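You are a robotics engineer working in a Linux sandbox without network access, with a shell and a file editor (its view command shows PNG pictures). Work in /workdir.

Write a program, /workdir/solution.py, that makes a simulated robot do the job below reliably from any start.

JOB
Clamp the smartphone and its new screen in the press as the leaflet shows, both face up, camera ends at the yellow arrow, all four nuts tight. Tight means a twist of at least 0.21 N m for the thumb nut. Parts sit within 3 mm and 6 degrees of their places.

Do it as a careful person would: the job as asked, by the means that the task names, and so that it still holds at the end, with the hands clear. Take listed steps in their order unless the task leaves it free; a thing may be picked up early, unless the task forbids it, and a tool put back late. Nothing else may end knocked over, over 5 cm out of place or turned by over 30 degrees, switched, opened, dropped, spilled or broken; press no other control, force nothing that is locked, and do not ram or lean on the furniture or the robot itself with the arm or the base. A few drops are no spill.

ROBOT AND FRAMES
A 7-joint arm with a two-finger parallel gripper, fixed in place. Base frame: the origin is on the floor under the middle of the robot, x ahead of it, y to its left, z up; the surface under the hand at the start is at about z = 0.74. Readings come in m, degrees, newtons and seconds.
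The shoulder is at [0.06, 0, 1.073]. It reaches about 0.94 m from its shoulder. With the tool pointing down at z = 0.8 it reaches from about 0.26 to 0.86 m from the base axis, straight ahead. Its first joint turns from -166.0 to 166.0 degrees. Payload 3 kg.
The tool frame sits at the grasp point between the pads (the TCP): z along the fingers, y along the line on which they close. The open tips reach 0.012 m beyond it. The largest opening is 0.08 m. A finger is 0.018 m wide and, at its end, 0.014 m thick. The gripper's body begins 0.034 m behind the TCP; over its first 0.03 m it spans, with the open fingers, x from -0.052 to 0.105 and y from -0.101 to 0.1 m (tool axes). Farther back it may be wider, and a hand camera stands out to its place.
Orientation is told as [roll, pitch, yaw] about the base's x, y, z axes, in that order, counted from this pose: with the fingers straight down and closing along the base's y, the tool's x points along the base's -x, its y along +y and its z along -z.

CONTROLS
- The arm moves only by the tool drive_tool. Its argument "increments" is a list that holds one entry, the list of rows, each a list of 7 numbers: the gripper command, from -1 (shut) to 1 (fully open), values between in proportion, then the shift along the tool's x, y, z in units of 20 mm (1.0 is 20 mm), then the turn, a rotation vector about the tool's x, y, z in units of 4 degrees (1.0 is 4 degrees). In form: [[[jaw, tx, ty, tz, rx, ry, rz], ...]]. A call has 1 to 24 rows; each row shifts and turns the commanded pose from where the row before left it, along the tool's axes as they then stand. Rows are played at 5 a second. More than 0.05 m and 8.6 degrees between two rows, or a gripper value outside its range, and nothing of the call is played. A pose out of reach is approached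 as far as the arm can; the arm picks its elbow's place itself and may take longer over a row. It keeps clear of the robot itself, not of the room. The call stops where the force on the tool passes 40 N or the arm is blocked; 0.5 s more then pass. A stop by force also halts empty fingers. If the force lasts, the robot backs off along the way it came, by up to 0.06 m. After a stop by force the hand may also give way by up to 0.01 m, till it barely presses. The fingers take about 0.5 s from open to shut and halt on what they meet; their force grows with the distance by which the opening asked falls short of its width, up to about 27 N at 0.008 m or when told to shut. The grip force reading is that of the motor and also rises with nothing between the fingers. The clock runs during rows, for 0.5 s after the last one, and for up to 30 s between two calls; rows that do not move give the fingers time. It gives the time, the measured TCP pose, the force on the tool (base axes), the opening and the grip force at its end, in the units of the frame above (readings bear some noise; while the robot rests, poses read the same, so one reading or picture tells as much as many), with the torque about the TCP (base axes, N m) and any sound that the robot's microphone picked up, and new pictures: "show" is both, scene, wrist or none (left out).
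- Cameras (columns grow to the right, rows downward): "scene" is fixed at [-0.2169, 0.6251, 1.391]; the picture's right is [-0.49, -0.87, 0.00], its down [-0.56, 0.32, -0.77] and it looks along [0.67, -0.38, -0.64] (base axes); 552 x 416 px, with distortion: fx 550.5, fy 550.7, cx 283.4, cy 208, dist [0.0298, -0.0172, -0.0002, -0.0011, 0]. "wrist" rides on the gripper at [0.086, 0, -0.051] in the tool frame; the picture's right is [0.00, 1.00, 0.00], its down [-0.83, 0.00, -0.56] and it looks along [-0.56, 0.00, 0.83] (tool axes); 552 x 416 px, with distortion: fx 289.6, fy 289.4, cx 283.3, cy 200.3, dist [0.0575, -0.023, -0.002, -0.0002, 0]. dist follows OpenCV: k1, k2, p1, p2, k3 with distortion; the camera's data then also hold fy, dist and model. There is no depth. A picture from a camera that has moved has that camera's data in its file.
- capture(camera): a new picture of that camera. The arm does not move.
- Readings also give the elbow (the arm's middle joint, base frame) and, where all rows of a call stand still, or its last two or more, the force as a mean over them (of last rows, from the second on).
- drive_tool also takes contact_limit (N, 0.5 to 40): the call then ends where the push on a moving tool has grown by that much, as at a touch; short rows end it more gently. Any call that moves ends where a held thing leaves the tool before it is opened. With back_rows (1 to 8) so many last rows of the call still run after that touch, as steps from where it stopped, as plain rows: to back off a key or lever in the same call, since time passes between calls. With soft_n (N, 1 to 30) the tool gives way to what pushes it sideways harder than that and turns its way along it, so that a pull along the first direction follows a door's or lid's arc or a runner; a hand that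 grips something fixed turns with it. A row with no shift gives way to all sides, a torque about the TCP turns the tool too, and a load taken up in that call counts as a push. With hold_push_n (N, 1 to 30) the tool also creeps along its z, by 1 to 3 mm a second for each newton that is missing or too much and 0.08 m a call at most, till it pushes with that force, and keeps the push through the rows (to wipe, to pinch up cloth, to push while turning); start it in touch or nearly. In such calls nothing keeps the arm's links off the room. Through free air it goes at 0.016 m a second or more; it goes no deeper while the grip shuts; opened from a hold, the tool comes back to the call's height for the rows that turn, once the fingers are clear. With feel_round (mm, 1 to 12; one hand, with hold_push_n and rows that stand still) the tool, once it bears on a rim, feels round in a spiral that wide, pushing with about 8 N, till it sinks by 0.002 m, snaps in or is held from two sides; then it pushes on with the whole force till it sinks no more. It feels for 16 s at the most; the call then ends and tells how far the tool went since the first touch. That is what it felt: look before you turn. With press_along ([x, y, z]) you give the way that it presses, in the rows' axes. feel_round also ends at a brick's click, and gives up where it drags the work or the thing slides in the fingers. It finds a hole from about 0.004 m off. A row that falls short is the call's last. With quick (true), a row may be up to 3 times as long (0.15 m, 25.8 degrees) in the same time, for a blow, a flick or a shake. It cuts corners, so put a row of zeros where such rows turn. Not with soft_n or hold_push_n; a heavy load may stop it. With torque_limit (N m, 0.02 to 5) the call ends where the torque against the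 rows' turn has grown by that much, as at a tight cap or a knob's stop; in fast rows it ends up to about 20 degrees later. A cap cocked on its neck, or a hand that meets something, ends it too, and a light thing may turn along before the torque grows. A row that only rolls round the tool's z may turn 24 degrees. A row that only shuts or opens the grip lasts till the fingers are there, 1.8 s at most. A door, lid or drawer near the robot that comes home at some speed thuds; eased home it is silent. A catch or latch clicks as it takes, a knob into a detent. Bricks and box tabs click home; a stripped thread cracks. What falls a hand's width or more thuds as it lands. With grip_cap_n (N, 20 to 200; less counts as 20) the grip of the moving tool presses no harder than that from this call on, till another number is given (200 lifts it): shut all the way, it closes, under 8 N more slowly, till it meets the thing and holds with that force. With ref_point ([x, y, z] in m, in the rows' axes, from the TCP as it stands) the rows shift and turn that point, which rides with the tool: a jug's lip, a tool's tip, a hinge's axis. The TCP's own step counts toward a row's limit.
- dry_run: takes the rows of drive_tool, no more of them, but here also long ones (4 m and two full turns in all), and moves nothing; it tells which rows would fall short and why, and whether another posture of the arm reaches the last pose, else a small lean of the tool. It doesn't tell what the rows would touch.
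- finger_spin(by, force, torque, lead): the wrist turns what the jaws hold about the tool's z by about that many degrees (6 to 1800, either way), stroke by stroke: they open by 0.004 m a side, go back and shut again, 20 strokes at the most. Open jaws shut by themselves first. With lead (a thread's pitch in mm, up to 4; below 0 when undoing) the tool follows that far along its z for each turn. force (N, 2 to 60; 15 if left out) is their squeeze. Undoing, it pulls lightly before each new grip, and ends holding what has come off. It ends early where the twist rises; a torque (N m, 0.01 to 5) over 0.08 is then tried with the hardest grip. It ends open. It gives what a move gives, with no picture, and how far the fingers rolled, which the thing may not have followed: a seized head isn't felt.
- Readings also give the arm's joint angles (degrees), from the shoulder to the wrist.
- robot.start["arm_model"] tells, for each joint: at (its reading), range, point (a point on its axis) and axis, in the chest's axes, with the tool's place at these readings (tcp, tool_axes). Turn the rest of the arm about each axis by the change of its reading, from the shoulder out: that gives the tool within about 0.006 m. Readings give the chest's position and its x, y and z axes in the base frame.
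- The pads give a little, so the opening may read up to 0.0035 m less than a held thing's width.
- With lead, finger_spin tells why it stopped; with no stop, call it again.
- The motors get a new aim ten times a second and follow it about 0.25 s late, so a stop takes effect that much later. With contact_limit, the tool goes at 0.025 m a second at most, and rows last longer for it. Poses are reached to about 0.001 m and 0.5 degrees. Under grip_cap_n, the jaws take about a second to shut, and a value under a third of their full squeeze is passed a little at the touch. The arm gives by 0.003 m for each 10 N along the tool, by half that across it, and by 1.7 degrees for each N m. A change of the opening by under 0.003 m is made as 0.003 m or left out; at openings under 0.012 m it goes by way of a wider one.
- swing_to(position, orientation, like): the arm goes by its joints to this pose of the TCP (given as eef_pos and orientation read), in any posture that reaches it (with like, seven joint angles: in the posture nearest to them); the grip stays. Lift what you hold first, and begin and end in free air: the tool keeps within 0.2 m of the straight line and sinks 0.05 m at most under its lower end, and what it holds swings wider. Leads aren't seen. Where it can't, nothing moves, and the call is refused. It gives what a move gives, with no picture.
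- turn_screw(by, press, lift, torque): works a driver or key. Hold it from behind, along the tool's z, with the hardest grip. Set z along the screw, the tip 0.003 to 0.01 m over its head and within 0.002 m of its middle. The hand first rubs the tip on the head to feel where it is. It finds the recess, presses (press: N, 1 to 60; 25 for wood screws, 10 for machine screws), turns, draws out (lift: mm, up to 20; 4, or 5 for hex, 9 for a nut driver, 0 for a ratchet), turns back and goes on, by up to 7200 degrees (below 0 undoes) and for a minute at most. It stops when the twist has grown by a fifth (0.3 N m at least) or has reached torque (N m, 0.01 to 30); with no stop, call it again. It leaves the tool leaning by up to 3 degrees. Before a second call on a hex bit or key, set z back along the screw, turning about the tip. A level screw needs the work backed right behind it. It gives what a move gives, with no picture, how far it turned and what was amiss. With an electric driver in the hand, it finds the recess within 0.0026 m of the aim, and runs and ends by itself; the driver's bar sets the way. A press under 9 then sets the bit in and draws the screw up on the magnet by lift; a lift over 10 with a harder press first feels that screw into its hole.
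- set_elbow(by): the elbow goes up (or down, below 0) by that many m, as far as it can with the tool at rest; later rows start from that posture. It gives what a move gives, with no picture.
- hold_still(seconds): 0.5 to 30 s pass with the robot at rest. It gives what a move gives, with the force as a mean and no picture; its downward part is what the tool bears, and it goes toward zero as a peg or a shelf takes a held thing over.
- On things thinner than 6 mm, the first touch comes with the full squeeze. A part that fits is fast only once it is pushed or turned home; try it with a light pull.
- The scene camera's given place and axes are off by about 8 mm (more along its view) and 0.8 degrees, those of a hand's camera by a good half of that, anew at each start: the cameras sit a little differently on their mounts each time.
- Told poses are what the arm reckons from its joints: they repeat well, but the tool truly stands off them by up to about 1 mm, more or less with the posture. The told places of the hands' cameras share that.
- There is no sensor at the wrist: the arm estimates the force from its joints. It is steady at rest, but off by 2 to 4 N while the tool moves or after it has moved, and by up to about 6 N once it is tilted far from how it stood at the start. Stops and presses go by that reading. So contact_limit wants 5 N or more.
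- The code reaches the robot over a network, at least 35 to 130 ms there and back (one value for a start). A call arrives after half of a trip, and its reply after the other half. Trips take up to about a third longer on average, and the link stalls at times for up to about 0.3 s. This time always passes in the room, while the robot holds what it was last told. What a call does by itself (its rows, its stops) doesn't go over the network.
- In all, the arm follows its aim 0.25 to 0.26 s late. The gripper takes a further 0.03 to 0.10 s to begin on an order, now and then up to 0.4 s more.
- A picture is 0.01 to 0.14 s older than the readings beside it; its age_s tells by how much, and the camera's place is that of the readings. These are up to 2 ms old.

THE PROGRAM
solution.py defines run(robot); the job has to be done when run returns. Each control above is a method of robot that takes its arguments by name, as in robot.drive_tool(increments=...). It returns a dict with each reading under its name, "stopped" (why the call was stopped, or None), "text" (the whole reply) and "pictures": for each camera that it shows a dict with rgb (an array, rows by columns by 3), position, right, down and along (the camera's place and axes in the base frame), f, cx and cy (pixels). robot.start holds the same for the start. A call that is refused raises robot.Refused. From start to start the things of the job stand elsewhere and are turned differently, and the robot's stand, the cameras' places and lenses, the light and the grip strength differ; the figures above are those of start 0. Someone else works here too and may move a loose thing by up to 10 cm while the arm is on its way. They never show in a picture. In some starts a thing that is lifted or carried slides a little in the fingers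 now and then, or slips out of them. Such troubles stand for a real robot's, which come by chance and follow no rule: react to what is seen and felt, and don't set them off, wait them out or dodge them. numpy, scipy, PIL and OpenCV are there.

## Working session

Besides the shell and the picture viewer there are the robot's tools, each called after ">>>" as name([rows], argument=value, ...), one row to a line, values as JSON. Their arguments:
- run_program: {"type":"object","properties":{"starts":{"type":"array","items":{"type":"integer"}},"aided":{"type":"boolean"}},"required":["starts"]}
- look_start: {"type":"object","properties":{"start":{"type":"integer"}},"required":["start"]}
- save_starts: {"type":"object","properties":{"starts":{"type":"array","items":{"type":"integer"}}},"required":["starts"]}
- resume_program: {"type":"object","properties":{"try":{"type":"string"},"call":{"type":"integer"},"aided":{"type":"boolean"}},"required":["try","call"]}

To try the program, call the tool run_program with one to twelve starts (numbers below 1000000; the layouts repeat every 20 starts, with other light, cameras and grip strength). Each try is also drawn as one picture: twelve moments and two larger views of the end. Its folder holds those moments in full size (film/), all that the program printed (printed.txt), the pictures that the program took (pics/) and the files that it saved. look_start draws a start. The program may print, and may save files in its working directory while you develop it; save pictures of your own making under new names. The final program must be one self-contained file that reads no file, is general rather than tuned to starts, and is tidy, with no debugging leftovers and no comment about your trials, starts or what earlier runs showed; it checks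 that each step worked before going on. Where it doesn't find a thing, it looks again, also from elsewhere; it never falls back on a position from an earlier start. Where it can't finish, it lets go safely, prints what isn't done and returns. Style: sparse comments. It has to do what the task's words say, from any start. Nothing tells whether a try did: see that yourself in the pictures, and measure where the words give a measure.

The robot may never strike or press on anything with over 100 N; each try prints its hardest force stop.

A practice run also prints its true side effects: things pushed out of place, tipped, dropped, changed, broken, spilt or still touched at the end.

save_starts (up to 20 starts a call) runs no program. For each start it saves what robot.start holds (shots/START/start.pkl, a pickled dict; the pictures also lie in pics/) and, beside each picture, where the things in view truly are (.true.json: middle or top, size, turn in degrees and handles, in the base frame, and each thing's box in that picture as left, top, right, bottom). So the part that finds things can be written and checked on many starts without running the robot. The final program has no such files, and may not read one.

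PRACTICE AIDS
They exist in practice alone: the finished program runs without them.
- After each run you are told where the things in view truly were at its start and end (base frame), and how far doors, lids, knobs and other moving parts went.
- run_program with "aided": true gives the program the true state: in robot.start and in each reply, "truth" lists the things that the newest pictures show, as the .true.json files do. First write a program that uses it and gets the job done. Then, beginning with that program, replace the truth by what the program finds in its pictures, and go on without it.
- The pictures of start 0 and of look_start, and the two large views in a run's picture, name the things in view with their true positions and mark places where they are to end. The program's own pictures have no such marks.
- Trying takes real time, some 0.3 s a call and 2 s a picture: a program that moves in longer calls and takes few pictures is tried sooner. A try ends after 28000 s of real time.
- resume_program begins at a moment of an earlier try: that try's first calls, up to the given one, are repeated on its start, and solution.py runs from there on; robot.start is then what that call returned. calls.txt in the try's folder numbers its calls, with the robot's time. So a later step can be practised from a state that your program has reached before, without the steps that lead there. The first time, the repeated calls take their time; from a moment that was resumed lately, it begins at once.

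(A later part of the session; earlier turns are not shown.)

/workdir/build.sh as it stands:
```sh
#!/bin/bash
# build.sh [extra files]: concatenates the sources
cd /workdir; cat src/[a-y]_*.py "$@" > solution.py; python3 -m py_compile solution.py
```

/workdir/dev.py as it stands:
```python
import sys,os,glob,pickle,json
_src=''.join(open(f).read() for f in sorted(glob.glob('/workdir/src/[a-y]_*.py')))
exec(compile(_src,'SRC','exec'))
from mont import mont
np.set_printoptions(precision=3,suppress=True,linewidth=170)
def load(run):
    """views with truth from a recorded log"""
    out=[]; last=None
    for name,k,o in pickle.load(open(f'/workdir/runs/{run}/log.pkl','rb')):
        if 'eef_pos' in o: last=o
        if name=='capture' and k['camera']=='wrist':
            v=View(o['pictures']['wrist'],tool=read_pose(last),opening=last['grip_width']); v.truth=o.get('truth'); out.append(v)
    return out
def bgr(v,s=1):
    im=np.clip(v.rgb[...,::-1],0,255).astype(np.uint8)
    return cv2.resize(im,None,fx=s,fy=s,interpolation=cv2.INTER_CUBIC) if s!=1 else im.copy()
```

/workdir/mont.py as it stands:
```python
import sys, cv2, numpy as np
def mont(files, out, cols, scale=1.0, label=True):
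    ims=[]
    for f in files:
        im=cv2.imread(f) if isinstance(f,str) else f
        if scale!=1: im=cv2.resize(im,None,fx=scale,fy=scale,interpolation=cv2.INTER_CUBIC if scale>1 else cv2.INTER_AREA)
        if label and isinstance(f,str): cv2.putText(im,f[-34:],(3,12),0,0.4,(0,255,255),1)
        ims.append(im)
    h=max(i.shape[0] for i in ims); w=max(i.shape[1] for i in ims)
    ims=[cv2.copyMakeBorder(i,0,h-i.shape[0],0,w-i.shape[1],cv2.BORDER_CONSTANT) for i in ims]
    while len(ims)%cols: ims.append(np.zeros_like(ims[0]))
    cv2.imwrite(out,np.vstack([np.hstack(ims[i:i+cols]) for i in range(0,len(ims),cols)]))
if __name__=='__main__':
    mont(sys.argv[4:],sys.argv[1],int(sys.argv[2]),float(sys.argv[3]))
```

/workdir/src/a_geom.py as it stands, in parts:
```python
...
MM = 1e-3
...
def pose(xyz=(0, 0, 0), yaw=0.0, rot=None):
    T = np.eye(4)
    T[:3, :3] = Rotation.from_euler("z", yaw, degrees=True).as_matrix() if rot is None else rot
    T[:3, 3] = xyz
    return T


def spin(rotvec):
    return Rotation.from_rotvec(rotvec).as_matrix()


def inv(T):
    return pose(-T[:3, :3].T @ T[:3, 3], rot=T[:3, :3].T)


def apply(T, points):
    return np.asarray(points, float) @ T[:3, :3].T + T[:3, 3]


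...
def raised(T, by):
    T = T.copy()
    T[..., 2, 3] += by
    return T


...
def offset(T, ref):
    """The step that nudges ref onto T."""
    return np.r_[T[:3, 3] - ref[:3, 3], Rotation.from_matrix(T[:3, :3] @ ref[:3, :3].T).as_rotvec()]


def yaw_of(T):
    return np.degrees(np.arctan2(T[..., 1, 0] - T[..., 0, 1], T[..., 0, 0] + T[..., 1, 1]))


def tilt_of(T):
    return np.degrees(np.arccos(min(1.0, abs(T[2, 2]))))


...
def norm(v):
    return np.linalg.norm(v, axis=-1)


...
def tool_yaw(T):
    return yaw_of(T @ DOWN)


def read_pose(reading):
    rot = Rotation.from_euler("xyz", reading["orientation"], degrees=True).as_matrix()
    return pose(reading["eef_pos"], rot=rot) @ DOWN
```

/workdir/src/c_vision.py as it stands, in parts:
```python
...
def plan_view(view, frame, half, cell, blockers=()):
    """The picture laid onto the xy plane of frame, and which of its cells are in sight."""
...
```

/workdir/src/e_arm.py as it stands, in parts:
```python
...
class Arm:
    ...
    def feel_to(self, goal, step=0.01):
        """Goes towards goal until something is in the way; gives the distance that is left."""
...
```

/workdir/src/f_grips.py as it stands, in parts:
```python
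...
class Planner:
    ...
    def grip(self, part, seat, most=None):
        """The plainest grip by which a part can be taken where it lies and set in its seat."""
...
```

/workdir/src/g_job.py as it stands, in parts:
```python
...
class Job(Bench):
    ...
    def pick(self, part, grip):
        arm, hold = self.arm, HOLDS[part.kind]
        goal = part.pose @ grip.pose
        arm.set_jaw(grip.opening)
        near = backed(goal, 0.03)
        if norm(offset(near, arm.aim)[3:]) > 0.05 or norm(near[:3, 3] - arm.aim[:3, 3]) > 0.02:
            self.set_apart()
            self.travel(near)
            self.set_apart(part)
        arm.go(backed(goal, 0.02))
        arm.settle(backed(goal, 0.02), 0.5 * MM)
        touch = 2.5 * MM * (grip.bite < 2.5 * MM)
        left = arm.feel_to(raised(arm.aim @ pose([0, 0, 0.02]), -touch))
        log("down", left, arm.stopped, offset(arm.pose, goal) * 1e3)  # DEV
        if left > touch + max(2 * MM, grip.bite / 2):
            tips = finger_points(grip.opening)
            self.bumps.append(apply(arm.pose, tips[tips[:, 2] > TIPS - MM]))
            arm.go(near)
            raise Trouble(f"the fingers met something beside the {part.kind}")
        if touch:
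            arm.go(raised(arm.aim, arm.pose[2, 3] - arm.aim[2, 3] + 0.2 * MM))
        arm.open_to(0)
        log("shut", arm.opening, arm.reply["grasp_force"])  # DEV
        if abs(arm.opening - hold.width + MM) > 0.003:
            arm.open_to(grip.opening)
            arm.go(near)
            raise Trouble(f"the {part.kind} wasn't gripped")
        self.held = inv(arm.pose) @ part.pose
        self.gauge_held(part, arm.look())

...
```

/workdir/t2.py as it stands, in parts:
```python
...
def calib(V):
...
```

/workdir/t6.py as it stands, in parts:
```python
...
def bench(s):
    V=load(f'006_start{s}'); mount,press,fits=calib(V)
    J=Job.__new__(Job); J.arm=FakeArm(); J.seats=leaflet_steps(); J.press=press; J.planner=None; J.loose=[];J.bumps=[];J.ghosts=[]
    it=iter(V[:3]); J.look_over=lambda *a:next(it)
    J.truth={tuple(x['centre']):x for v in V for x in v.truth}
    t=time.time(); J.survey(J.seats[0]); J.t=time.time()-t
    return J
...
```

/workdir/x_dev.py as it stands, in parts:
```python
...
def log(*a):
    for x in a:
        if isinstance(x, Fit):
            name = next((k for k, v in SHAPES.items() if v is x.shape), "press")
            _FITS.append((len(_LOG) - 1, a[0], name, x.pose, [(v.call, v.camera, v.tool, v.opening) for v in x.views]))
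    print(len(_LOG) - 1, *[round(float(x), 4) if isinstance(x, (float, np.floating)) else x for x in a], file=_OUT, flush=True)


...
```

>>> run_program(starts=[41,43,51,57], aided=true)

```text
start 41: the program ran to its end; ended at 553 s after 392 calls; force stops 0; side effects: none; picture: runs/016_start41/film.png
truly, at the start (base frame, m): end fence middle [0.296, 0.438, 0.75], turned 137.0 degrees; end fence middle [0.382, 0.262, 0.75], turned 129.0 degrees; red silicone pad middle [0.359, 0.678, 0.753], turned -43.0 degrees; open smartphone middle [0.299, 0.612, 0.754], turned -43.0 degrees; new screen middle [0.238, 0.547, 0.752], turned -43.0 degrees; green foam pad middle [0.682, 0.344, 0.753], turned -36.0 degrees; pressure block middle [0.629, 0.272, 0.755], turned -36.0 degrees; clamp bar middle [0.312, 0.321, 0.745], turned 83.0 degrees; clamp bar middle [0.441, 0.339, 0.745], turned 63.0 degrees; washer middle [0.136, 0.529, 0.752], turned -43.0 degrees; washer middle [0.167, 0.501, 0.752], turned -43.0 degrees; washer middle [0.198, 0.472, 0.752], turned -43.0 degrees; washer middle [0.229, 0.444, 0.752], turned -43.0 degrees; thumb nut middle [0.526, 0.238, 0.751], turned -167.0 degrees; thumb nut middle [0.577, 0.173, 0.751], turned -115.0 degrees; thumb nut middle [0.426, 0.22, 0.747], turned -146.0 degrees
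truly, at the end (base frame, m): end fence middle [0.434, 0.508, 0.766], turned 135.0 degrees; end fence middle [0.529, 0.414, 0.766], turned -44.0 degrees; red silicone pad middle [0.482, 0.461, 0.758], turned -45.0 degrees; open smartphone middle [0.481, 0.462, 0.763], turned -45.0 degrees; new screen middle [0.481, 0.461, 0.768], turned -45.0 degrees; green foam pad middle [0.482, 0.461, 0.771], turned -45.0 degrees; pressure block middle [0.481, 0.46, 0.777], turned -45.0 degrees; clamp bar middle [0.455, 0.488, 0.786], turned -45.0 degrees; clamp bar middle [0.508, 0.434, 0.786], turned -45.0 degrees; washer middle [0.42, 0.452, 0.792], turned -73.0 degrees; washer middle [0.49, 0.523, 0.792], turned -74.0 degrees; washer middle [0.544, 0.469, 0.792], turned -77.0 degrees; washer middle [0.473, 0.4, 0.792], turned -73.0 degrees; thumb nut middle [0.491, 0.523, 0.806], turned -138.0 degrees; thumb nut middle [0.42, 0.453, 0.806], turned -89.0 degrees; thumb nut middle [0.474, 0.399, 0.806], turned -146.0 degrees
Done: the press is assembled, and the nuts take 0 N m.
troubles: [['23', "the fence isn't where it was"]]
calls 393 real 493 robot 553.2

start 43: the program ran to its end; ended at 728 s after 489 calls; force stops 1, the hardest at 40 N; side effects: none; picture: runs/016_start43/film.png
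truly, at the start (base frame, m): end fence middle [0.176, 0.376, 0.75], turned -22.0 degrees; end fence middle [0.339, 0.227, 0.75], turned -38.0 degrees; red silicone pad middle [0.251, 0.641, 0.753], turned -46.0 degrees; open smartphone middle [0.187, 0.579, 0.754], turned -46.0 degrees; new screen middle [0.122, 0.518, 0.752], turned -46.0 degrees; green foam pad middle [0.589, 0.306, 0.753], turned -45.0 degrees; pressure block middle [0.526, 0.243, 0.755], turned -45.0 degrees; clamp bar middle [0.262, 0.4, 0.745], turned -144.0 degrees; clamp bar middle [0.246, 0.285, 0.745], turned 99.0 degrees; washer middle [0.019, 0.507, 0.752], turned -46.0 degrees; washer middle [0.048, 0.477, 0.752], turned -46.0 degrees; washer middle [0.077, 0.446, 0.752], turned -46.0 degrees; washer middle [0.106, 0.416, 0.752], turned -46.0 degrees; thumb nut middle [0.469, 0.202, 0.751], turned 82.0 degrees; thumb nut middle [0.531, 0.148, 0.751], turned -148.0 degrees; thumb nut middle [0.407, 0.188, 0.751], turned 70.0 degrees
truly, at the end (base frame, m): end fence middle [0.329, 0.473, 0.766], turned 135.0 degrees; end fence middle [0.423, 0.379, 0.766], turned -45.0 degrees; red silicone pad middle [0.376, 0.427, 0.758], turned -45.0 degrees; open smartphone middle [0.376, 0.427, 0.763], turned -45.0 degrees; new screen middle [0.376, 0.427, 0.768], turned -45.0 degrees; green foam pad middle [0.376, 0.427, 0.771], turned -45.0 degrees; pressure block middle [0.376, 0.427, 0.777], turned -45.0 degrees; clamp bar middle [0.402, 0.399, 0.786], turned 135.0 degrees; clamp bar middle [0.349, 0.454, 0.786], turned 135.0 degrees; washer middle [0.384, 0.488, 0.792], turned -79.0 degrees; washer middle [0.438, 0.434, 0.792], turned -79.0 degrees; thumb nut middle [0.438, 0.434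, 0.806], turned 116.0 degrees; thumb nut middle [0.384, 0.488, 0.806], turned -87.0 degrees; thumb nut middle [0.314, 0.417, 0.806], turned 99.0 degrees; thumb nut middle [0.368, 0.364, 0.806], turned 13.0 degrees; parts mat middle [0.5, 0.218, 0.745], turned -45.0 degrees
Done: the press is assembled, and the nuts take 0 N m.
troubles: [['29', 'the arm stopped on its way (stopped in row 24: th'], ['277', 'the fingers met something beside the washer'], ['315', 'the fingers met something beside the washer'], ['335', 'the fingers met something beside the washer'], ['352', 'the fingers met something beside the washer'], ['368', 'the fingers met something beside the washer']]
calls 490 real 584 robot 727.6

start 51: the program ran to its end; ended at 521 s after 384 calls; force stops 0; side effects: none; picture: runs/016_start51/film.png
truly, at the start (base frame, m): end fence middle [0.311, 0.346, 0.75], turned 127.0 degrees; end fence middle [0.395, 0.22, 0.75], turned -53.0 degrees; red silicone pad middle [0.362, 0.607, 0.753], turned -47.0 degrees; open smartphone middle [0.297, 0.546, 0.754], turned -47.0 degrees; new screen middle [0.232, 0.486, 0.752], turned -47.0 degrees; green foam pad middle [0.707, 0.261, 0.753], turned -42.0 degrees; pressure block middle [0.648, 0.195, 0.755], turned -42.0 degrees; clamp bar middle [0.355, 0.257, 0.745], turned 132.0 degrees; clamp bar middle [0.43, 0.328, 0.745], turned -138.0 degrees; washer middle [0.129, 0.477, 0.752], turned -47.0 degrees; washer middle [0.157, 0.446, 0.752], turned -47.0 degrees; washer middle [0.186, 0.415, 0.752], turned -47.0 degrees; washer middle [0.214, 0.384, 0.752], turned -47.0 degrees; thumb nut middle [0.527, 0.154, 0.751], turned -70.0 degrees; thumb nut middle [0.612, 0.077, 0.751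], turned 34.0 degrees; thumb nut middle [0.505, 0.052, 0.751], turned 68.0 degrees
truly, at the end (base frame, m): end fence middle [0.436, 0.438, 0.766], turned 135.0 degrees; end fence middle [0.529, 0.344, 0.766], turned -45.0 degrees; red silicone pad middle [0.482, 0.391, 0.758], turned -45.0 degrees; open smartphone middle [0.482, 0.391, 0.763], turned -45.0 degrees; green foam pad middle [0.482, 0.391, 0.771], turned -45.0 degrees; pressure block middle [0.483, 0.391, 0.777], turned -45.0 degrees; clamp bar middle [0.456, 0.418, 0.786], turned 135.0 degrees; clamp bar middle [0.509, 0.364, 0.786], turned 135.0 degrees; washer middle [0.491, 0.453, 0.792], turned -77.0 degrees; washer middle [0.545, 0.398, 0.792], turned -77.0 degrees; thumb nut middle [0.42, 0.382, 0.806], turned -43.0 degrees; thumb nut middle [0.491, 0.453, 0.806], turned 65.0 degrees; thumb nut middle [0.544, 0.399, 0.806], turned 93.0 degrees; thumb nut middle [0.474, 0.328, 0.806], turned -44.0 degrees; parts mat middle [0.623, 0.168, 0.745], turned -42.0 degrees; leaflet middle [0.699, 0.573, 0.873], turned -47.0 degrees
Done: the press is assembled, and the nuts take 0 N m.
troubles: []
calls 385 real 412 robot 521.3

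start 57: the program ran to its end; ended at 513 s after 335 calls; force stops 0; side effects: none; picture: runs/016_start57/film.png
truly, at the start (base frame, m): end fence middle [0.351, 0.357, 0.75], turned 131.0 degrees; end fence middle [0.453, 0.368, 0.75], turned 50.0 degrees; red silicone pad middle [0.427, 0.617, 0.753], turned -45.0 degrees; open smartphone middle [0.364, 0.554, 0.754], turned -45.0 degrees; new screen middle [0.301, 0.491, 0.752], turned -45.0 degrees; green foam pad middle [0.762, 0.294, 0.753], turned -47.0 degrees; pressure block middle [0.697, 0.233, 0.755], turned -47.0 degrees; clamp bar middle [0.349, 0.258, 0.745], turned 48.0 degrees; clamp bar middle [0.455, 0.279, 0.745], turned 54.0 degrees; washer middle [0.199, 0.478, 0.752], turned -45.0 degrees; washer middle [0.228, 0.448, 0.752], turned -45.0 degrees; washer middle [0.258, 0.418, 0.752], turned -45.0 degrees; washer middle [0.288, 0.389, 0.752], turned -45.0 degrees; thumb nut middle [0.588, 0.19, 0.751], turned 3.0 degrees; thumb nut middle [0.682, 0.054, 0.747], turned -5.0 degrees; thumb nut middle [0.588, 0.111, 0.751], turned -168.0 degrees
truly, at the end (base frame, m): end fence middle [0.506, 0.437, 0.766], turned 135.0 degrees; end fence middle [0.6, 0.343, 0.766], turned -45.0 degrees; new screen middle [0.552, 0.39, 0.768], turned -45.0 degrees; pressure block middle [0.553, 0.39, 0.777], turned -45.0 degrees; clamp bar middle [0.526, 0.417, 0.786], turned -45.0 degrees; clamp bar middle [0.58, 0.364, 0.786], turned -45.0 degrees; washer middle [0.199, 0.478, 0.752], turned -45.0 degrees; washer middle [0.228, 0.448, 0.752], turned -45.0 degrees; washer middle [0.258, 0.419, 0.752], turned -45.0 degrees; washer middle [0.288, 0.389, 0.752], turned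 -45.0 degrees; thumb nut middle [0.588, 0.19, 0.751], turned 3.0 degrees; thumb nut middle [0.682, 0.054, 0.747], turned -5.0 degrees; thumb nut middle [0.588, 0.111, 0.751], turned -168.0 degrees; thumb nut middle [0.642, 0.017, 0.747], turned 75.0 degrees; leaflet middle [0.805, 0.514, 0.873], turned -52.0 degrees; parts mat middle [0.67, 0.208, 0.745], turned -47.0 degrees
Not done: washer, washer, washer, washer, nut, nut, nut, nut, tightening the nuts. Reason: the fingers met something beside the washer.
troubles: [['204', 'the fingers met something beside the washer'], ['221', 'the fingers met something beside the washer'], ['239', 'the fingers met something beside the washer'], ['258', 'the fingers met something beside the washer'], ['275', 'the fingers met something beside the washer'], ['292', 'the fingers met something beside the washer'], ['309', 'the fingers met something beside the washer'], ['325', 'the fingers met something beside the washer']]
calls 336 real 374 robot 513.3
```

```bash
cd /workdir; grep -v -E "found|cal " runs/016_start57/dev.txt | sed -n 55,100p | cut -c1-200; echo; grep -v -E "found|cal " runs/016_start43/dev.txt | cut -c1-220 | sed -n '1,14p'; grep -E "down|TROUBLE|== washer" runs/016_start43/dev.txt | cut -c1-200 | tail -42
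```

```text
129 shut 0.0578 41.8
130 held <[762.1 293.  750.7] yaw 132.8 tilt 0.3 sup 0.96 shown 0.88 paint 1.00> 0.0578 [-0.04  0.1  -0.39 -4.49 -0.69 -0.12]
132 held <[553.2 389.6 788. ] yaw 134.6 tilt 0.2 sup 0.95 shown 0.88 paint 1.00> 0.0578 [-0.01  0.27  0.44  3.56 -0.79  1.08]
132 press <[553.1 389.6 755.2] yaw -45.1 tilt 0.0 sup 0.80 shown 0.15 paint 0.00> [-0.38  0.09 -0.42  0.23  0.31  0.26]
135 set 0.0011 [-0.01 -0.11  1.11  2.64  1.39  3.68] False
138 seated <[553.2 389.1 768.6] yaw -44.7 tilt 0.4 sup 0.91 shown 1.00 paint 1.00> [-0.34 -0.35 -0.02  0.44  7.46  7.42]
138 == block [ 0.13 71.    8.    0.    0.    0.   12.  ]
140 look <[697.1 232.4 750.5] yaw 132.7 tilt 0.0 sup 0.99 shown 1.00 paint 1.00>
142 look <[697.2 232.5 750.6] yaw 132.8 tilt 0.1 sup 0.97 shown 1.00 paint 1.00>
145 down 0.0015 None [ 0.23  0.02  1.07 -3.86 -3.54 -6.33]
146 shut 0.0585 42.1
147 held <[696.9 232.8 750.7] yaw 132.7 tilt 0.1 sup 0.98 shown 0.68 paint 0.80> 0.0585 [-0.46 -0.04 -0.11 -0.66 -0.66  0.83]
149 held <[554.5 389.6 788.8] yaw 134.9 tilt 0.4 sup 0.92 shown 0.69 paint 0.85> 0.0585 [-0.03  0.02  0.15 -3.5   2.47 -0.45]
149 press <[553.2 389.2 755.2] yaw -45.1 tilt 0.1 sup 0.75 shown 0.20 paint 0.00> [-0.32 -0.27 -0.43  0.06  1.17  0.01]
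152 set -0.0002 [ 0.06  0.1  -0.15 -1.8   0.51  0.37] False
155 seated <[553.4 389.4 772.4] yaw -45.1 tilt 0.1 sup 0.82 shown 1.00 paint 1.00> [-0.04 -0.1  -0.25 -1.49  0.31 -0.91]
155 == bar [ 0.47 34.    8.5   0.    0.    0.   13.5 ]
157 look <[349.5 257.3 740. ] yaw 48.2 tilt 0.5 sup 0.97 shown 1.00 paint 1.00>
159 look <[349.6 257.5 740.1] yaw 48.2 tilt 0.3 sup 0.92 shown 1.00 paint 1.00>
162 down 0.0022 None [ 0.71  0.32  0.09 -5.07  2.17  4.38]
163 shut 0.0211 41.3
164 held <[350.1 257.7 740.2] yaw 48.5 tilt 0.1 sup 0.91 shown 0.73 paint 1.00> 0.0211 [ 0.27 -0.49 -0.1  -1.12  1.12 -3.85]
167 held <[527.6 416.4 825. ] yaw -45.2 tilt 0.4 sup 0.81 shown 0.73 paint 1.00> 0.0211 [-0.05 -0.18 -0.11  5.84  1.12  2.53]
167 press <[553.4 389.5 755.6] yaw -45.3 tilt 0.2 sup 0.83 shown 0.57 paint 1.00> [-0.1   0.02 -0.03 -0.52 -3.11 -3.01]
173 set 0.0005 [-0.32 -0.03  0.49  2.96 -6.05 -3.88] False
176 seated <[526.3 416.5 781.2] yaw -45.5 tilt 0.4 sup 0.80 shown 0.86 paint 1.00> [-0.35  0.11  0.49 -4.99  3.66 -7.98]
176 == bar [ 1.35 34.    8.5   0.    0.   -6.   13.5 ]
178 look <[456.  278.3 740.7] yaw 53.9 tilt 0.6 sup 0.97 shown 1.00 paint 1.00>
180 look <[455.8 278.4 739.7] yaw 53.8 tilt 0.2 sup 0.91 shown 1.00 paint 1.00>
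183 down 0.0026 None [ 0.39 -0.16  0.52  2.82 -2.06 -0.79]
184 shut 0.0211 41.9
185 held <[455.5 278.1 740.3] yaw 53.9 tilt 0.1 sup 0.93 shown 0.66 paint 1.00> 0.0211 [ 0.01  0.42 -0.65  0.26 -1.64 -1.21]
188 held <[580.9 362.3 825.1] yaw -45.3 tilt 0.2 sup 0.78 shown 0.65 paint 1.00> 0.0211 [-0.09 -0.07  0.38  0.2  -1.63  1.32]
188 press <[553.3 389.6 755.9] yaw -45.2 tilt 0.1 sup 0.83 shown 0.42 paint 0.00> [-0.17  0.15  0.29 -1.25  0.64 -2.89]
191 set -0.0003 [-0.12  0.73 -0.34 -0.46  0.44 -1.97] False
194 seated <[579.9 362.8 781.2] yaw -45.3 tilt 0.9 sup 0.81 shown 0.84 paint 1.00> [ -0.42   0.29   0.56 -16.05  -2.5   -4.47]
194 == washer [ 0.03 30.    5.    0.    0.    0.    9.  ]
196 look <[228.9 447.9 751.3] yaw -45.1 tilt 0.2 sup 0.99 shown 1.00 paint 1.00>
198 look <[229.  448.  751.1] yaw -45.1 tilt 0.0 sup 0.99 shown 1.00 paint 1.00>
203 down 0.0029 None [-0.01  0.3  -0.15  4.6  -3.05 -0.32]
204 TROUBLE the fingers met something beside the washer
212 == washer [ 0.03 30.    5.    0.    0.    0.    9.  ]
214 look <[199.7 477.6 751.3] yaw -45.1 tilt 0.1 sup 1.00 shown 1.00 paint 1.00>
216 look <[199.6 477.8 750.9] yaw -45.1 tilt 0.3 sup 0.98 shown 1.00 paint 1.00>
220 down 0.0031 None [-0.09 -0.06  0.17 -1.24  2.14  4.92]
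221 TROUBLE the fingers met something beside the washer

19 == fence [ 1.73 31.   15.    0.    0.    0.   17.  ]
21 look <[341.7 223.7 740.5] yaw 141.6 tilt 0.8 sup 0.94 shown 1.00 paint 1.00>
23 look <[342.  224.2 739.5] yaw 141.6 tilt 1.0 sup 0.93 shown 1.00 paint 1.00>
26 down 0.0008 None [ 0.41 -0.17  0.14 -1.08 -1.37  3.05]
27 shut 0.0185 32.0
28 held <[340.9 224.7 739.9] yaw 142.0 tilt 1.1 sup 0.86 shown 0.70 paint 1.00> 0.0185 [  0.22   1.16  -0.45 -19.77  -1.73  -5.95]
29 TROUBLE the arm stopped on its way (stopped in row 24: the force on the tool passed its limit at 40 N (the readings are from after the stop); the commanded pose is now the measured one)
41 == fence [ 1.82 31.   15.    0.    0.    0.   17.  ]
43 look <[179.6 372.1 740.3] yaw 158.6 tilt 0.7 sup 0.92 shown 1.00 paint 1.00>
45 look <[180.1 372.5 739.2] yaw 158.6 tilt 1.0 sup 0.78 shown 1.00 paint 1.00>
51 down 0.0004 None [ 0.15 -0.21  0.32  2.62 -2.9   1.3 ]
52 shut 0.0185 31.7
53 held <[178.8 372.8 740.1] yaw 158.8 tilt 0.9 sup 0.86 shown 0.71 paint 1.00> 0.0185 [  0.18   1.29  -0.94 -15.63  -1.44  -3.02]
56 held <[323.4 477.5 780.1] yaw -45.1 tilt 0.6 sup 0.85 shown 0.70 paint 1.00> 0.0185 [ 0.16 -0.27 -0.07  6.68  0.9   0.89]
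26 down 0.0008 None [ 0.41 -0.17  0.14 -1.08 -1.37  3.05]
29 TROUBLE the arm stopped on its way (stopped in row 24: the force on the tool passed its limit at 40 N (the readings are from after the stop); the commanded pose is now the measured one)
51 down 0.0004 None [ 0.15 -0.21  0.32  2.62 -2.9   1.3 ]
71 down 0.0009 None [-0.14  0.28  0.81  2.46  0.16 -0.22]
91 down 0.0007 None [ 0.2  -0.03 -0.15  0.    0.   -4.38]
109 down 0.0008 None [-0.45  0.75  0.21 -2.4   2.53 -2.26]
133 down 0.0007 None [-0.17  0.17  0.01  4.93 -0.13 -0.07]
153 down 0.0023 stopped in row 4: the force on the tool changed by as much as was asked; the commanded pose now lies on the row's line, as far along as the tool got [ 0.7  -0.6  -0.57 -1.24 -3.7  -3.7
173 down 0.001 None [-0.89 -0.27 -0.48  2.46  4.94  5.26]
196 down 0.0012 None [-0.68 -0.36 -0.85  0.    0.    5.74]
216 down 0.0015 None [-0.46 -0.23  0.06  2.82  2.06  4.27]
229 == washer [ 0.02 30.    5.    0.    0.    0.    9.  ]
239 down 0.0024 None [-0.49 -0.02  0.14 -5.24 -1.74  0.19]
250 == washer [ 0.04 30.    5.    0.    0.    0.    9.  ]
257 down 0.0025 None [-0.41 -0.58 -0.13  1.75  0.    1.93]
269 == washer [ 0.03 30.    5.    0.    0.    0.    9.  ]
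276 down 0.0026 None [-0.23  0.19  0.39 -0.45  1.69  0.23]
277 TROUBLE the fingers met something beside the washer
285 == washer [ 0.05 30.    5.    0.    0.    0.    9.  ]
293 down 0.0024 None [ 0.31  0.67 -0.13  3.48 -3.5  -5.04]
306 == washer [ 0.15 30.    4.78  0.    0.    0.    9.22]
314 down 0.0033 None [-0.52  0.1   1.07  1.75 -0.   -1.58]
315 TROUBLE the fingers met something beside the washer
324 == washer [ 0.12 30.    4.88  0.    0.    0.    9.12]
334 down 0.004 None [ 0.14 -0.32  0.26 -0.79  3.82  5.43]
335 TROUBLE the fingers met something beside the washer
343 == washer [ 0.3  30.    4.94  0.    0.    0.    9.06]
351 down 0.0041 None [-0.37 -0.13  0.36 -0.4   6.28  0.22]
352 TROUBLE the fingers met something beside the washer
360 == washer [ 0.67 30.    3.77  0.    0.    0.   10.23]
367 down 0.0038 None [-0.42 -0.33 -0.02 -0.79  3.82  1.95]
368 TROUBLE the fingers met something beside the washer
376 == washer [ 0.9  30.    3.76  0.    0.    0.   10.24]
386 down 0.004 None [-0.17  0.08 -3.05 -3.51 -6.03 -6.79]
409 down 0.0014 None [ 0.52  0.   -0.46  0.    0.    0.04]
430 down 0.0033 stopped in row 1: the arm was blocked; the commanded pose is now the measured one [ 2.45  0.32  3.22 -2.79 -9.79  2.  ]
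451 down 0.0021 None [-0.14 -0.55  0.31 -2.15  3.26  2.02]
475 down 0.003 None [0.35 0.02 0.36 1.25 6.14 4.79]
```

```bash
cd /workdir && cat > t8.py <<'E'
# print the rows of a call as absolute poses in the press frame
from dev import *
run,i=sys.argv[1],int(sys.argv[2])
L,F=pickle.load(open(f'runs/{run}/log.pkl','rb'))
P=[f[3] for f in F if f[2]=='press'][3]
T=read_pose([o for n,k,o in L[:i] if 'eef_pos' in o][-1])
n,k,o=L[i]
for r in k['increments'][0]:
    T=T@pose(np.array(r[1:4])*.02,rot=spin(np.radians(np.array(r[4:])*4)))
    print((apply(inv(P),T[:3,3])*1e3).round(),round(tool_yaw(T)),round(tilt_of(T)))
print(o['text'][:900]); print('end',apply(inv(P),read_pose(o)[:3,3])*1e3,tool_yaw(read_pose(o)))
E
python3 t8.py 016_start43 29; grep found runs/016_start43/dev.txt | head -18 | cut -c1-120; ls runs/016_start43/pics | head -20
```

```text
[ 120. -165.   23.] 52 0
[ 120. -165.   23.] 52 0
[ 111. -162.   23.] 56 0
[  94. -157.   23.] 64 0
[  80. -152.   23.] 70 0
[  62. -147.   23.] 77 0
[  49. -142.   23.] 83 0
[  31. -136.   23.] 91 0
[  18. -132.   30.] 97 1
[  -0. -126.   30.] 105 1
[ -14. -122.   30.] 111 1
[ -32. -116.   29.] 119 1
[ -45. -112.   29.] 125 1
[ -64. -110.   29.] 133 1
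[ -78. -110.   28.] 139 1
[ -97. -110.   28.] 147 1
[-111. -110.   28.] 153 1
[-130. -110.   22.] 161 1
[-145. -111.   22.] 167 1
[-142.  -99.   24.] 174 1
[-131.  -84.   24.] -178 1
[-123.  -73.   24.] -172 1
[-115.  -61.   36.] -166 1
[-105.  -46.   36.] -158 1
time: 60.5
eef_pos: [0.2583, 0.4675, 0.7982]
orientation: [-1.2, -0.4, -162.4]
wrist_force: [-0.7, -1.2, -0.3]
torque: [0.18, -0.1, 0.0]
grip_width: 0.018
grasp_force: 31.7
joint angles: [37.1, 26.4, 26.2, 134.2, -26.3, 23.5, -112.4]
elbow: [0.2029, 0.154, 1.3231]
joints allow a turn about the tool's z of: [290.0, -120.0]
chest position: [-0.0001, 0.0, 1.0729]
chest axes: [[1.0, -0.0001, 0.0], [0.0001, 1.0, 0.0001], [0.0, -0.0001, 1.0]]
stops so far: 1, the hardest at 40 N
stopped in row 24: the force on the tool passed its limit at 40 N (the readings are from after the stop); the commanded pose is now the measured one
end [-111.53   -53.2     42.439] -162.4041889603408
19 found fence <[180.1 374.1 739.7] yaw 157.4 tilt 0.3 sup 0.90 shown 1.00 paint 1.00>
19 found fence <[342.  224.2 740.2] yaw 141.6 tilt 0.5 sup 0.86 shown 1.00 paint 1.00>
19 found red pad <[249.6 640.8 751. ] yaw -46.6 tilt 1.2 sup 0.97 shown 1.00 paint 1.00>
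19 found red pad <[239.2 651.9 750.9] yaw 133.4 tilt 1.8 sup 0.65 shown 1.00 paint 0.80>
19 found phone <[185.2 579.4 751.4] yaw -46.2 tilt 0.8 sup 0.91 shown 1.00 paint 1.00>
19 found screen <[120.9 517.9 751.2] yaw -46.3 tilt 0.3 sup 0.85 shown 1.00 paint 1.00>
19 found green pad <[588.2 307.3 749.9] yaw -45.1 tilt 0.7 sup 0.99 shown 1.00 paint 1.00>
19 found green pad <[576.9 318.7 749.8] yaw -45.1 tilt 0.7 sup 0.67 shown 1.00 paint 0.80>
19 found block <[524.8 244.3 751.8] yaw -44.9 tilt 0.3 sup 0.99 shown 1.00 paint 1.00>
19 found block <[514.  255.1 752.2] yaw -45.0 tilt 0.7 sup 0.68 shown 1.00 paint 0.80>
19 found bar <[261.  399.4 738.9] yaw 36.2 tilt 0.6 sup 0.92 shown 1.00 paint 1.00>
19 found bar <[244.7 285.4 740.1] yaw 99.3 tilt 0.2 sup 0.87 shown 1.00 paint 1.00>
19 found washer <[105.  416.  751.8] yaw -45.0 tilt 1.2 sup 0.98 shown 1.00 paint 1.00>
19 found washer <[ 76.1 446.6 752.3] yaw -45.0 tilt 1.1 sup 0.96 shown 1.00 paint 1.00>
19 found washer <[ 47.4 477.  752.7] yaw -45.0 tilt 1.5 sup 0.91 shown 1.00 paint 1.00>
19 found washer <[ 18.6 507.4 753. ] yaw -45.0 tilt 1.7 sup 0.89 shown 1.00 paint 1.00>
19 found nut <[520.6  93.5 741.2] yaw -45.0 tilt 0.6 sup 0.97 shown 1.00 paint 1.00>
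19 found nut <[530.3 148.2 743.1] yaw -45.0 tilt 0.7 sup 0.93 shown 1.00 paint 1.00>
000_scene.json
000_scene.png
000_wrist.json
000_wrist.png
001_wrist.json
001_wrist.png
003_wrist.json
003_wrist.png
006_wrist.json
006_wrist.png
008_wrist.json
008_wrist.png
011_wrist.json
011_wrist.png
013_wrist.json
013_wrist.png
016_wrist.json
016_wrist.png
018_wrist.json
018_wrist.png
```

View /workdir/runs/016_start43/film.png

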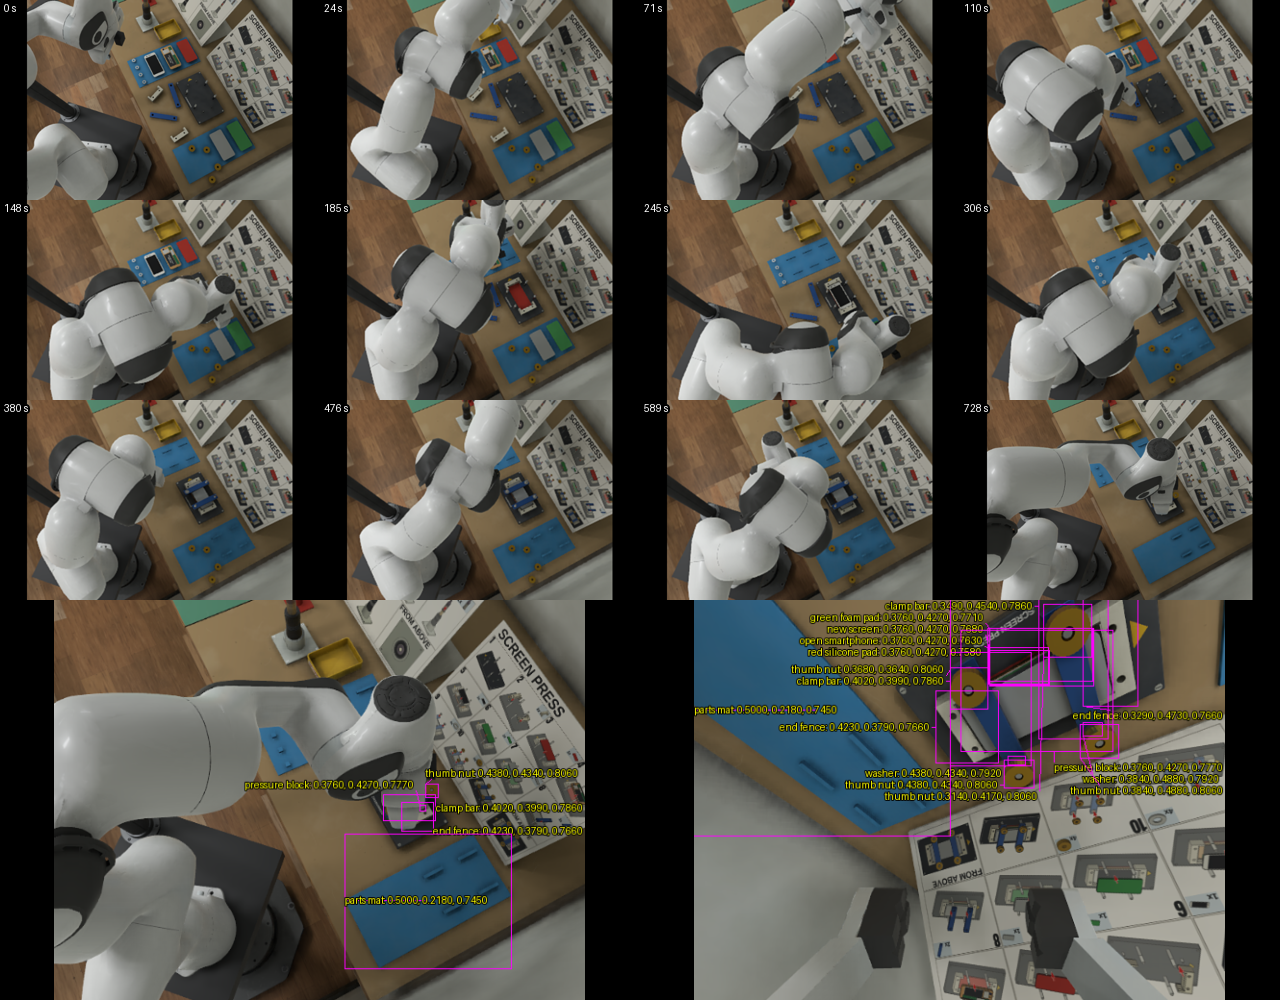

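```bash
cd /workdir && cat > x_peek.py <<'E'


def dev_main(robot):
    r = robot.capture(camera="wrist")
    T = read_pose(robot.start)
    print(T[:3, 3], robot.start["joint angles"])
    for t in r["truth"]:
        if norm(np.array(t["centre"]) - T[:3, 3]) < 0.08: print(t)
    robot.capture(camera="scene")
E
./build.sh x_dev.py x_peek.py; sed -n 25,32p runs/016_start43/calls.txt | cut -c1-150; python3 - <<'E'
import pickle
L,F=pickle.load(open('/workdir/runs/016_start43/log.pkl','rb'))
print(L[0][2]['arm_model'])
print(L[27][2]['text'])
E
```

```text
25 51.3 s drive_tool
26 52.8 s drive_tool
27 54.4 s drive_tool
28 54.5 s capture
29 60.5 s drive_tool
30 62.7 s drive_tool
31 64.3 s drive_tool
32 65.5 s drive_tool
{'at': [61.1, -23.68, 35.23, 145.74, 16.54, 55.14, 84.41], 'range': [[-164.0, 164.0], [-99.0, 99.0], [-164.0, 164.0], [6.0, 174.0], [-164.0, 164.0], [-33.0, 179.0], [-209.0, 119.0]], 'point': [[0.06, 0.0, 0.0], [0.06, 0.0, 0.0], [-0.0013, -0.1111, 0.2894], [-0.0132, -0.0341, 0.3165], [-0.0014, 0.3267, 0.1616], [-0.0014, 0.3267, 0.1616], [0.007, 0.4142, 0.0545]], 'axis': [[0.0, 0.0, 1.0], [-0.8755, 0.4832, 0.0], [-0.1941, -0.3516, 0.9158], [-0.9704, -0.0678, -0.2317], [0.0796, 0.8162, -0.5722], [-0.9952, 0.0983, 0.0018], [-0.0019, -0.0006, -1.0]], 'slides': [False, False, False, False, False, False, False], 'tcp': [0.0068, 0.4141, -0.0455], 'tool_axes': [[-1.0, 0.0009, 0.0019], [0.0009, 1.0, -0.0006], [-0.0019, -0.0006, -1.0]]}
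time: 54.4
eef_pos: [0.3424, 0.224, 0.7566]
orientation: [-0.2, 0.0, 51.8]
wrist_force: [-0.8, -0.4, 0.2]
mean force: [-0.81, -0.37, 0.43]
torque: [0.12, -0.11, 0.07]
grip_width: 0.0185
grasp_force: 32.0
joint angles: [41.1, 18.9, -0.9, 159.6, 6.3, 1.5, -17.9]
elbow: [0.1968, 0.1169, 1.3451]
joints allow a turn about the tool's z of: [180.0, -250.0]
chest position: [-0.0001, 0.0001, 1.0729]
chest axes: [[1.0, 0.0, 0.0], [0.0, 1.0, 0.0], [0.0, 0.0, 1.0]]
```

>>> resume_program(try="016_start43", call=29, aided=true)

```text
start 43: the program ran to its end; ended at 61 s after 2 calls; force stops 1, the hardest at 40 N; side effects: sp fence1 is still touched; picture: runs/017_start43/film.png
truly, at the start (base frame, m): end fence middle [0.176, 0.376, 0.75], turned -22.0 degrees; end fence middle [0.339, 0.227, 0.75], turned -38.0 degrees; red silicone pad middle [0.251, 0.641, 0.753], turned -46.0 degrees; open smartphone middle [0.187, 0.579, 0.754], turned -46.0 degrees; new screen middle [0.122, 0.518, 0.752], turned -46.0 degrees; green foam pad middle [0.589, 0.306, 0.753], turned -45.0 degrees; pressure block middle [0.526, 0.243, 0.755], turned -45.0 degrees; clamp bar middle [0.262, 0.4, 0.745], turned -144.0 degrees; clamp bar middle [0.246, 0.285, 0.745], turned 99.0 degrees; washer middle [0.019, 0.507, 0.752], turned -46.0 degrees; washer middle [0.048, 0.477, 0.752], turned -46.0 degrees; washer middle [0.077, 0.446, 0.752], turned -46.0 degrees; washer middle [0.106, 0.416, 0.752], turned -46.0 degrees; thumb nut middle [0.469, 0.202, 0.751], turned 82.0 degrees; thumb nut middle [0.531, 0.148, 0.751], turned -148.0 degrees; thumb nut middle [0.407, 0.188, 0.751], turned 70.0 degrees
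truly, at the end (base frame, m): end fence middle [0.176, 0.376, 0.75], turned -22.0 degrees; end fence middle [0.243, 0.456, 0.793], turned 112.0 degrees; red silicone pad middle [0.251, 0.641, 0.753], turned -46.0 degrees; open smartphone middle [0.187, 0.579, 0.754], turned -46.0 degrees; new screen middle [0.122, 0.518, 0.752], turned -46.0 degrees; green foam pad middle [0.589, 0.306, 0.753], turned -45.0 degrees; pressure block middle [0.526, 0.243, 0.755], turned -45.0 degrees; clamp bar middle [0.26, 0.402, 0.745], turned -144.0 degrees; clamp bar middle [0.246, 0.285, 0.745], turned 99.0 degrees; washer middle [0.019, 0.507, 0.752], turned -46.0 degrees; washer middle [0.077, 0.446, 0.752], turned -46.0 degrees; thumb nut middle [0.469, 0.202, 0.751], turned 82.0 degrees; thumb nut middle [0.531, 0.148, 0.751], turned -148.0 degrees; thumb nut middle [0.407, 0.188, 0.751], turned 70.0 degrees; thumb nut middle [0.522, 0.092, 0.747], turned -46.0 degrees; parts mat middle [0.16, 0.554, 0.745], turned -46.0 degrees
[0.26 0.47 0.8 ] [37.1, 26.4, 26.2, 134.2, -26.3, 23.5, -112.4]
{'name': 'end fence', 'centre': [0.244, 0.456, 0.793], 'size': [0.031, 0.076, 0.02], 'yaw': 112.0, 'tilt': 77, 'foot_top_z': [0.754, 0.833]}
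troubles: []
calls 3 real 1 robot 60.5
```

```bash
cd /workdir && python3 - <<'E'
import pickle
L,F=pickle.load(open('/workdir/runs/016_start43/log.pkl','rb'))
rows=L[29][1]['increments'][0]
open('x_peek.py','w').write(f'''

def dev_main(robot):
    rows = {[[round(x,4) for x in r] for r in rows]}
    for k in range(0, 24, 3):
        o = robot.drive_tool(increments=[rows[k:k + 3]])
        r = robot.capture(camera="wrist")
        T = read_pose(o)
        for t in r["truth"]:
            if norm(np.array(t["centre"]) - T[:3, 3]) < 0.04 and "fence" in t["name"]: print(k, (t["centre"] - T[:3, 3]) * 1e3, t["tilt"], t["foot_top_z"], o["stopped"], o["grip_width"], o["joint angles"])
''')
E
./build.sh x_dev.py x_peek.py
```

```text
(no output)
```

>>> resume_program(try="016_start43", call=28, aided=true)

```text
start 43: the program ran to its end; ended at 65 s after 16 calls; force stops 0; side effects: none; picture: runs/018_start43/film.png
truly, at the start (base frame, m): end fence middle [0.176, 0.376, 0.75], turned -22.0 degrees; end fence middle [0.339, 0.227, 0.75], turned -38.0 degrees; red silicone pad middle [0.251, 0.641, 0.753], turned -46.0 degrees; open smartphone middle [0.187, 0.579, 0.754], turned -46.0 degrees; new screen middle [0.122, 0.518, 0.752], turned -46.0 degrees; green foam pad middle [0.589, 0.306, 0.753], turned -45.0 degrees; pressure block middle [0.526, 0.243, 0.755], turned -45.0 degrees; clamp bar middle [0.262, 0.4, 0.745], turned -144.0 degrees; clamp bar middle [0.246, 0.285, 0.745], turned 99.0 degrees; washer middle [0.019, 0.507, 0.752], turned -46.0 degrees; washer middle [0.048, 0.477, 0.752], turned -46.0 degrees; washer middle [0.077, 0.446, 0.752], turned -46.0 degrees; washer middle [0.106, 0.416, 0.752], turned -46.0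 degrees; thumb nut middle [0.469, 0.202, 0.751], turned 82.0 degrees; thumb nut middle [0.531, 0.148, 0.751], turned -148.0 degrees; thumb nut middle [0.407, 0.188, 0.751], turned 70.0 degrees
truly, at the end (base frame, m): end fence middle [0.176, 0.376, 0.75], turned -22.0 degrees; end fence middle [0.216, 0.482, 0.763], turned 61.0 degrees; red silicone pad middle [0.251, 0.641, 0.753], turned -46.0 degrees; open smartphone middle [0.187, 0.579, 0.754], turned -46.0 degrees; new screen middle [0.122, 0.518, 0.752], turned -46.0 degrees; green foam pad middle [0.589, 0.306, 0.753], turned -45.0 degrees; pressure block middle [0.526, 0.243, 0.755], turned -45.0 degrees; clamp bar middle [0.26, 0.403, 0.745], turned -143.0 degrees; clamp bar middle [0.246, 0.285, 0.745], turned 99.0 degrees; washer middle [0.019, 0.507, 0.752], turned -46.0 degrees; washer middle [0.048, 0.477, 0.752], turned -46.0 degrees; washer middle [0.106, 0.416, 0.752], turned -46.0 degrees; thumb nut middle [0.469, 0.202, 0.751], turned 82.0 degrees; thumb nut middle [0.531, 0.148, 0.751], turned -148.0 degrees; thumb nut middle [0.407, 0.188, 0.751], turned 70.0 degrees; thumb nut middle [0.522, 0.092, 0.747], turned -46.0 degrees
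0 [-4.6  3.6 -6.2] 0 [0.762, 0.783] None 0.0185 [44.4, 13.8, -2.9, 160.5, 6.8, 6.0, -20.9]
3 [-5.7  1.5 -6.7] 0 [0.762, 0.782] None 0.0185 [47.5, 15.0, -0.1, 158.2, -1.0, 6.8, -28.9]
6 [ -5.8  -2.1 -19.7] 1 [0.757, 0.778] None 0.018 [48.4, 14.9, 4.0, 155.2, -6.9, 9.9, -38.0]
9 [ -3.8  -4.5 -18.9] 0 [0.757, 0.777] None 0.018 [48.5, 17.5, 9.0, 150.5, -12.6, 12.1, -49.3]
12 [ -2.2  -5.6 -19.5] 1 [0.756, 0.777] None 0.018 [51.8, 19.6, 11.0, 146.8, -16.7, 14.0, -60.0]
15 [  0.2  -6.1 -19.1] 1 [0.749, 0.771] None 0.018 [52.6, 23.3, 15.4, 142.2, -23.1, 15.8, -71.8]
18 [ -0.4  -5.2 -17.7] 6 [0.749, 0.778] None 0.0182 [45.0, 25.8, 21.9, 138.2, -26.3, 19.3, -92.6]
troubles: []
calls 17 real 13 robot 65.0
```

```bash
cd /workdir && python3 - <<'E'
import re
def sub(f,a,b):
    s=open(f).read(); assert s.count(a)==1,(f,a,s.count(a)); open(f,'w').write(s.replace(a,b))
sub('src/g_job.py','''        left = arm.feel_to(raised(arm.aim @ pose([0, 0, 0.02]), -touch))
        log("down", left, arm.stopped, offset(arm.pose, goal) * 1e3)  # DEV
        if left > touch + max(2 * MM, grip.bite / 2):''','''        arm.feel_to(raised(arm.aim @ pose([0, 0, 0.02]), -touch))
        log("down", arm.stopped and arm.stopped[:40], offset(arm.pose, goal) * 1e3)  # DEV
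        if arm.pose[2, 3] - goal[2, 3] > max(2 * MM, grip.bite / 2):''')
E
cat > t9.py <<'E'
from t6 import *
J=bench(int(sys.argv[1])); T=J.planner.terrain
im=cv2.applyColorMap(np.clip(np.sqrt(T.heights/.25)*255,0,255).astype(np.uint8),cv2.COLORMAP_BONE)
V=load(f'006_start{sys.argv[1]}'); mount,press,fits=calib(V)
pv,seen=plan_view(V[0],T.frame,T.HALF*MM,MM)
mont([im[::-1][130:720,100:1100],pv[::-1,:,::-1][130:720,100:1100].astype(np.uint8)],'v/a.png',1)
for p in J.loose: print(p.kind,apply(inv(J.press),p.pose[:3,3])*1e3,round(yaw_of(inv(J.press)@p.pose)))
E
python3 t9.py 35
```

```text
fence [ -25.653 -207.772  -16.587] -100
fence [-400.369 -145.132  -15.043] -7
red pad [-225.553   35.938   -6.506] -1
phone [-227.563  -53.684   -5.055] -1
screen [-229.272 -142.756   -4.884] -1
green pad [221.45   74.587  -6.021] 3
block [226.647 -14.768  -4.738] 3
bar [  84.091 -185.481  -15.243] 157
bar [ 46.993 101.781 -16.163] 97
washer [-168.021 -225.872   -4.336] 0
washer [-209.961 -225.181   -4.839] 0
washer [-293.86  -223.438   -4.689] 0
washer [-251.983 -224.134   -4.134] 0
nut [348.937 -59.453 -15.039] 0
nut [ 316.83  -130.668  -14.613] 0
nut [ 224.487 -111.315  -13.163] 0
nut [ 307.938 -185.627  -14.769] 0
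```

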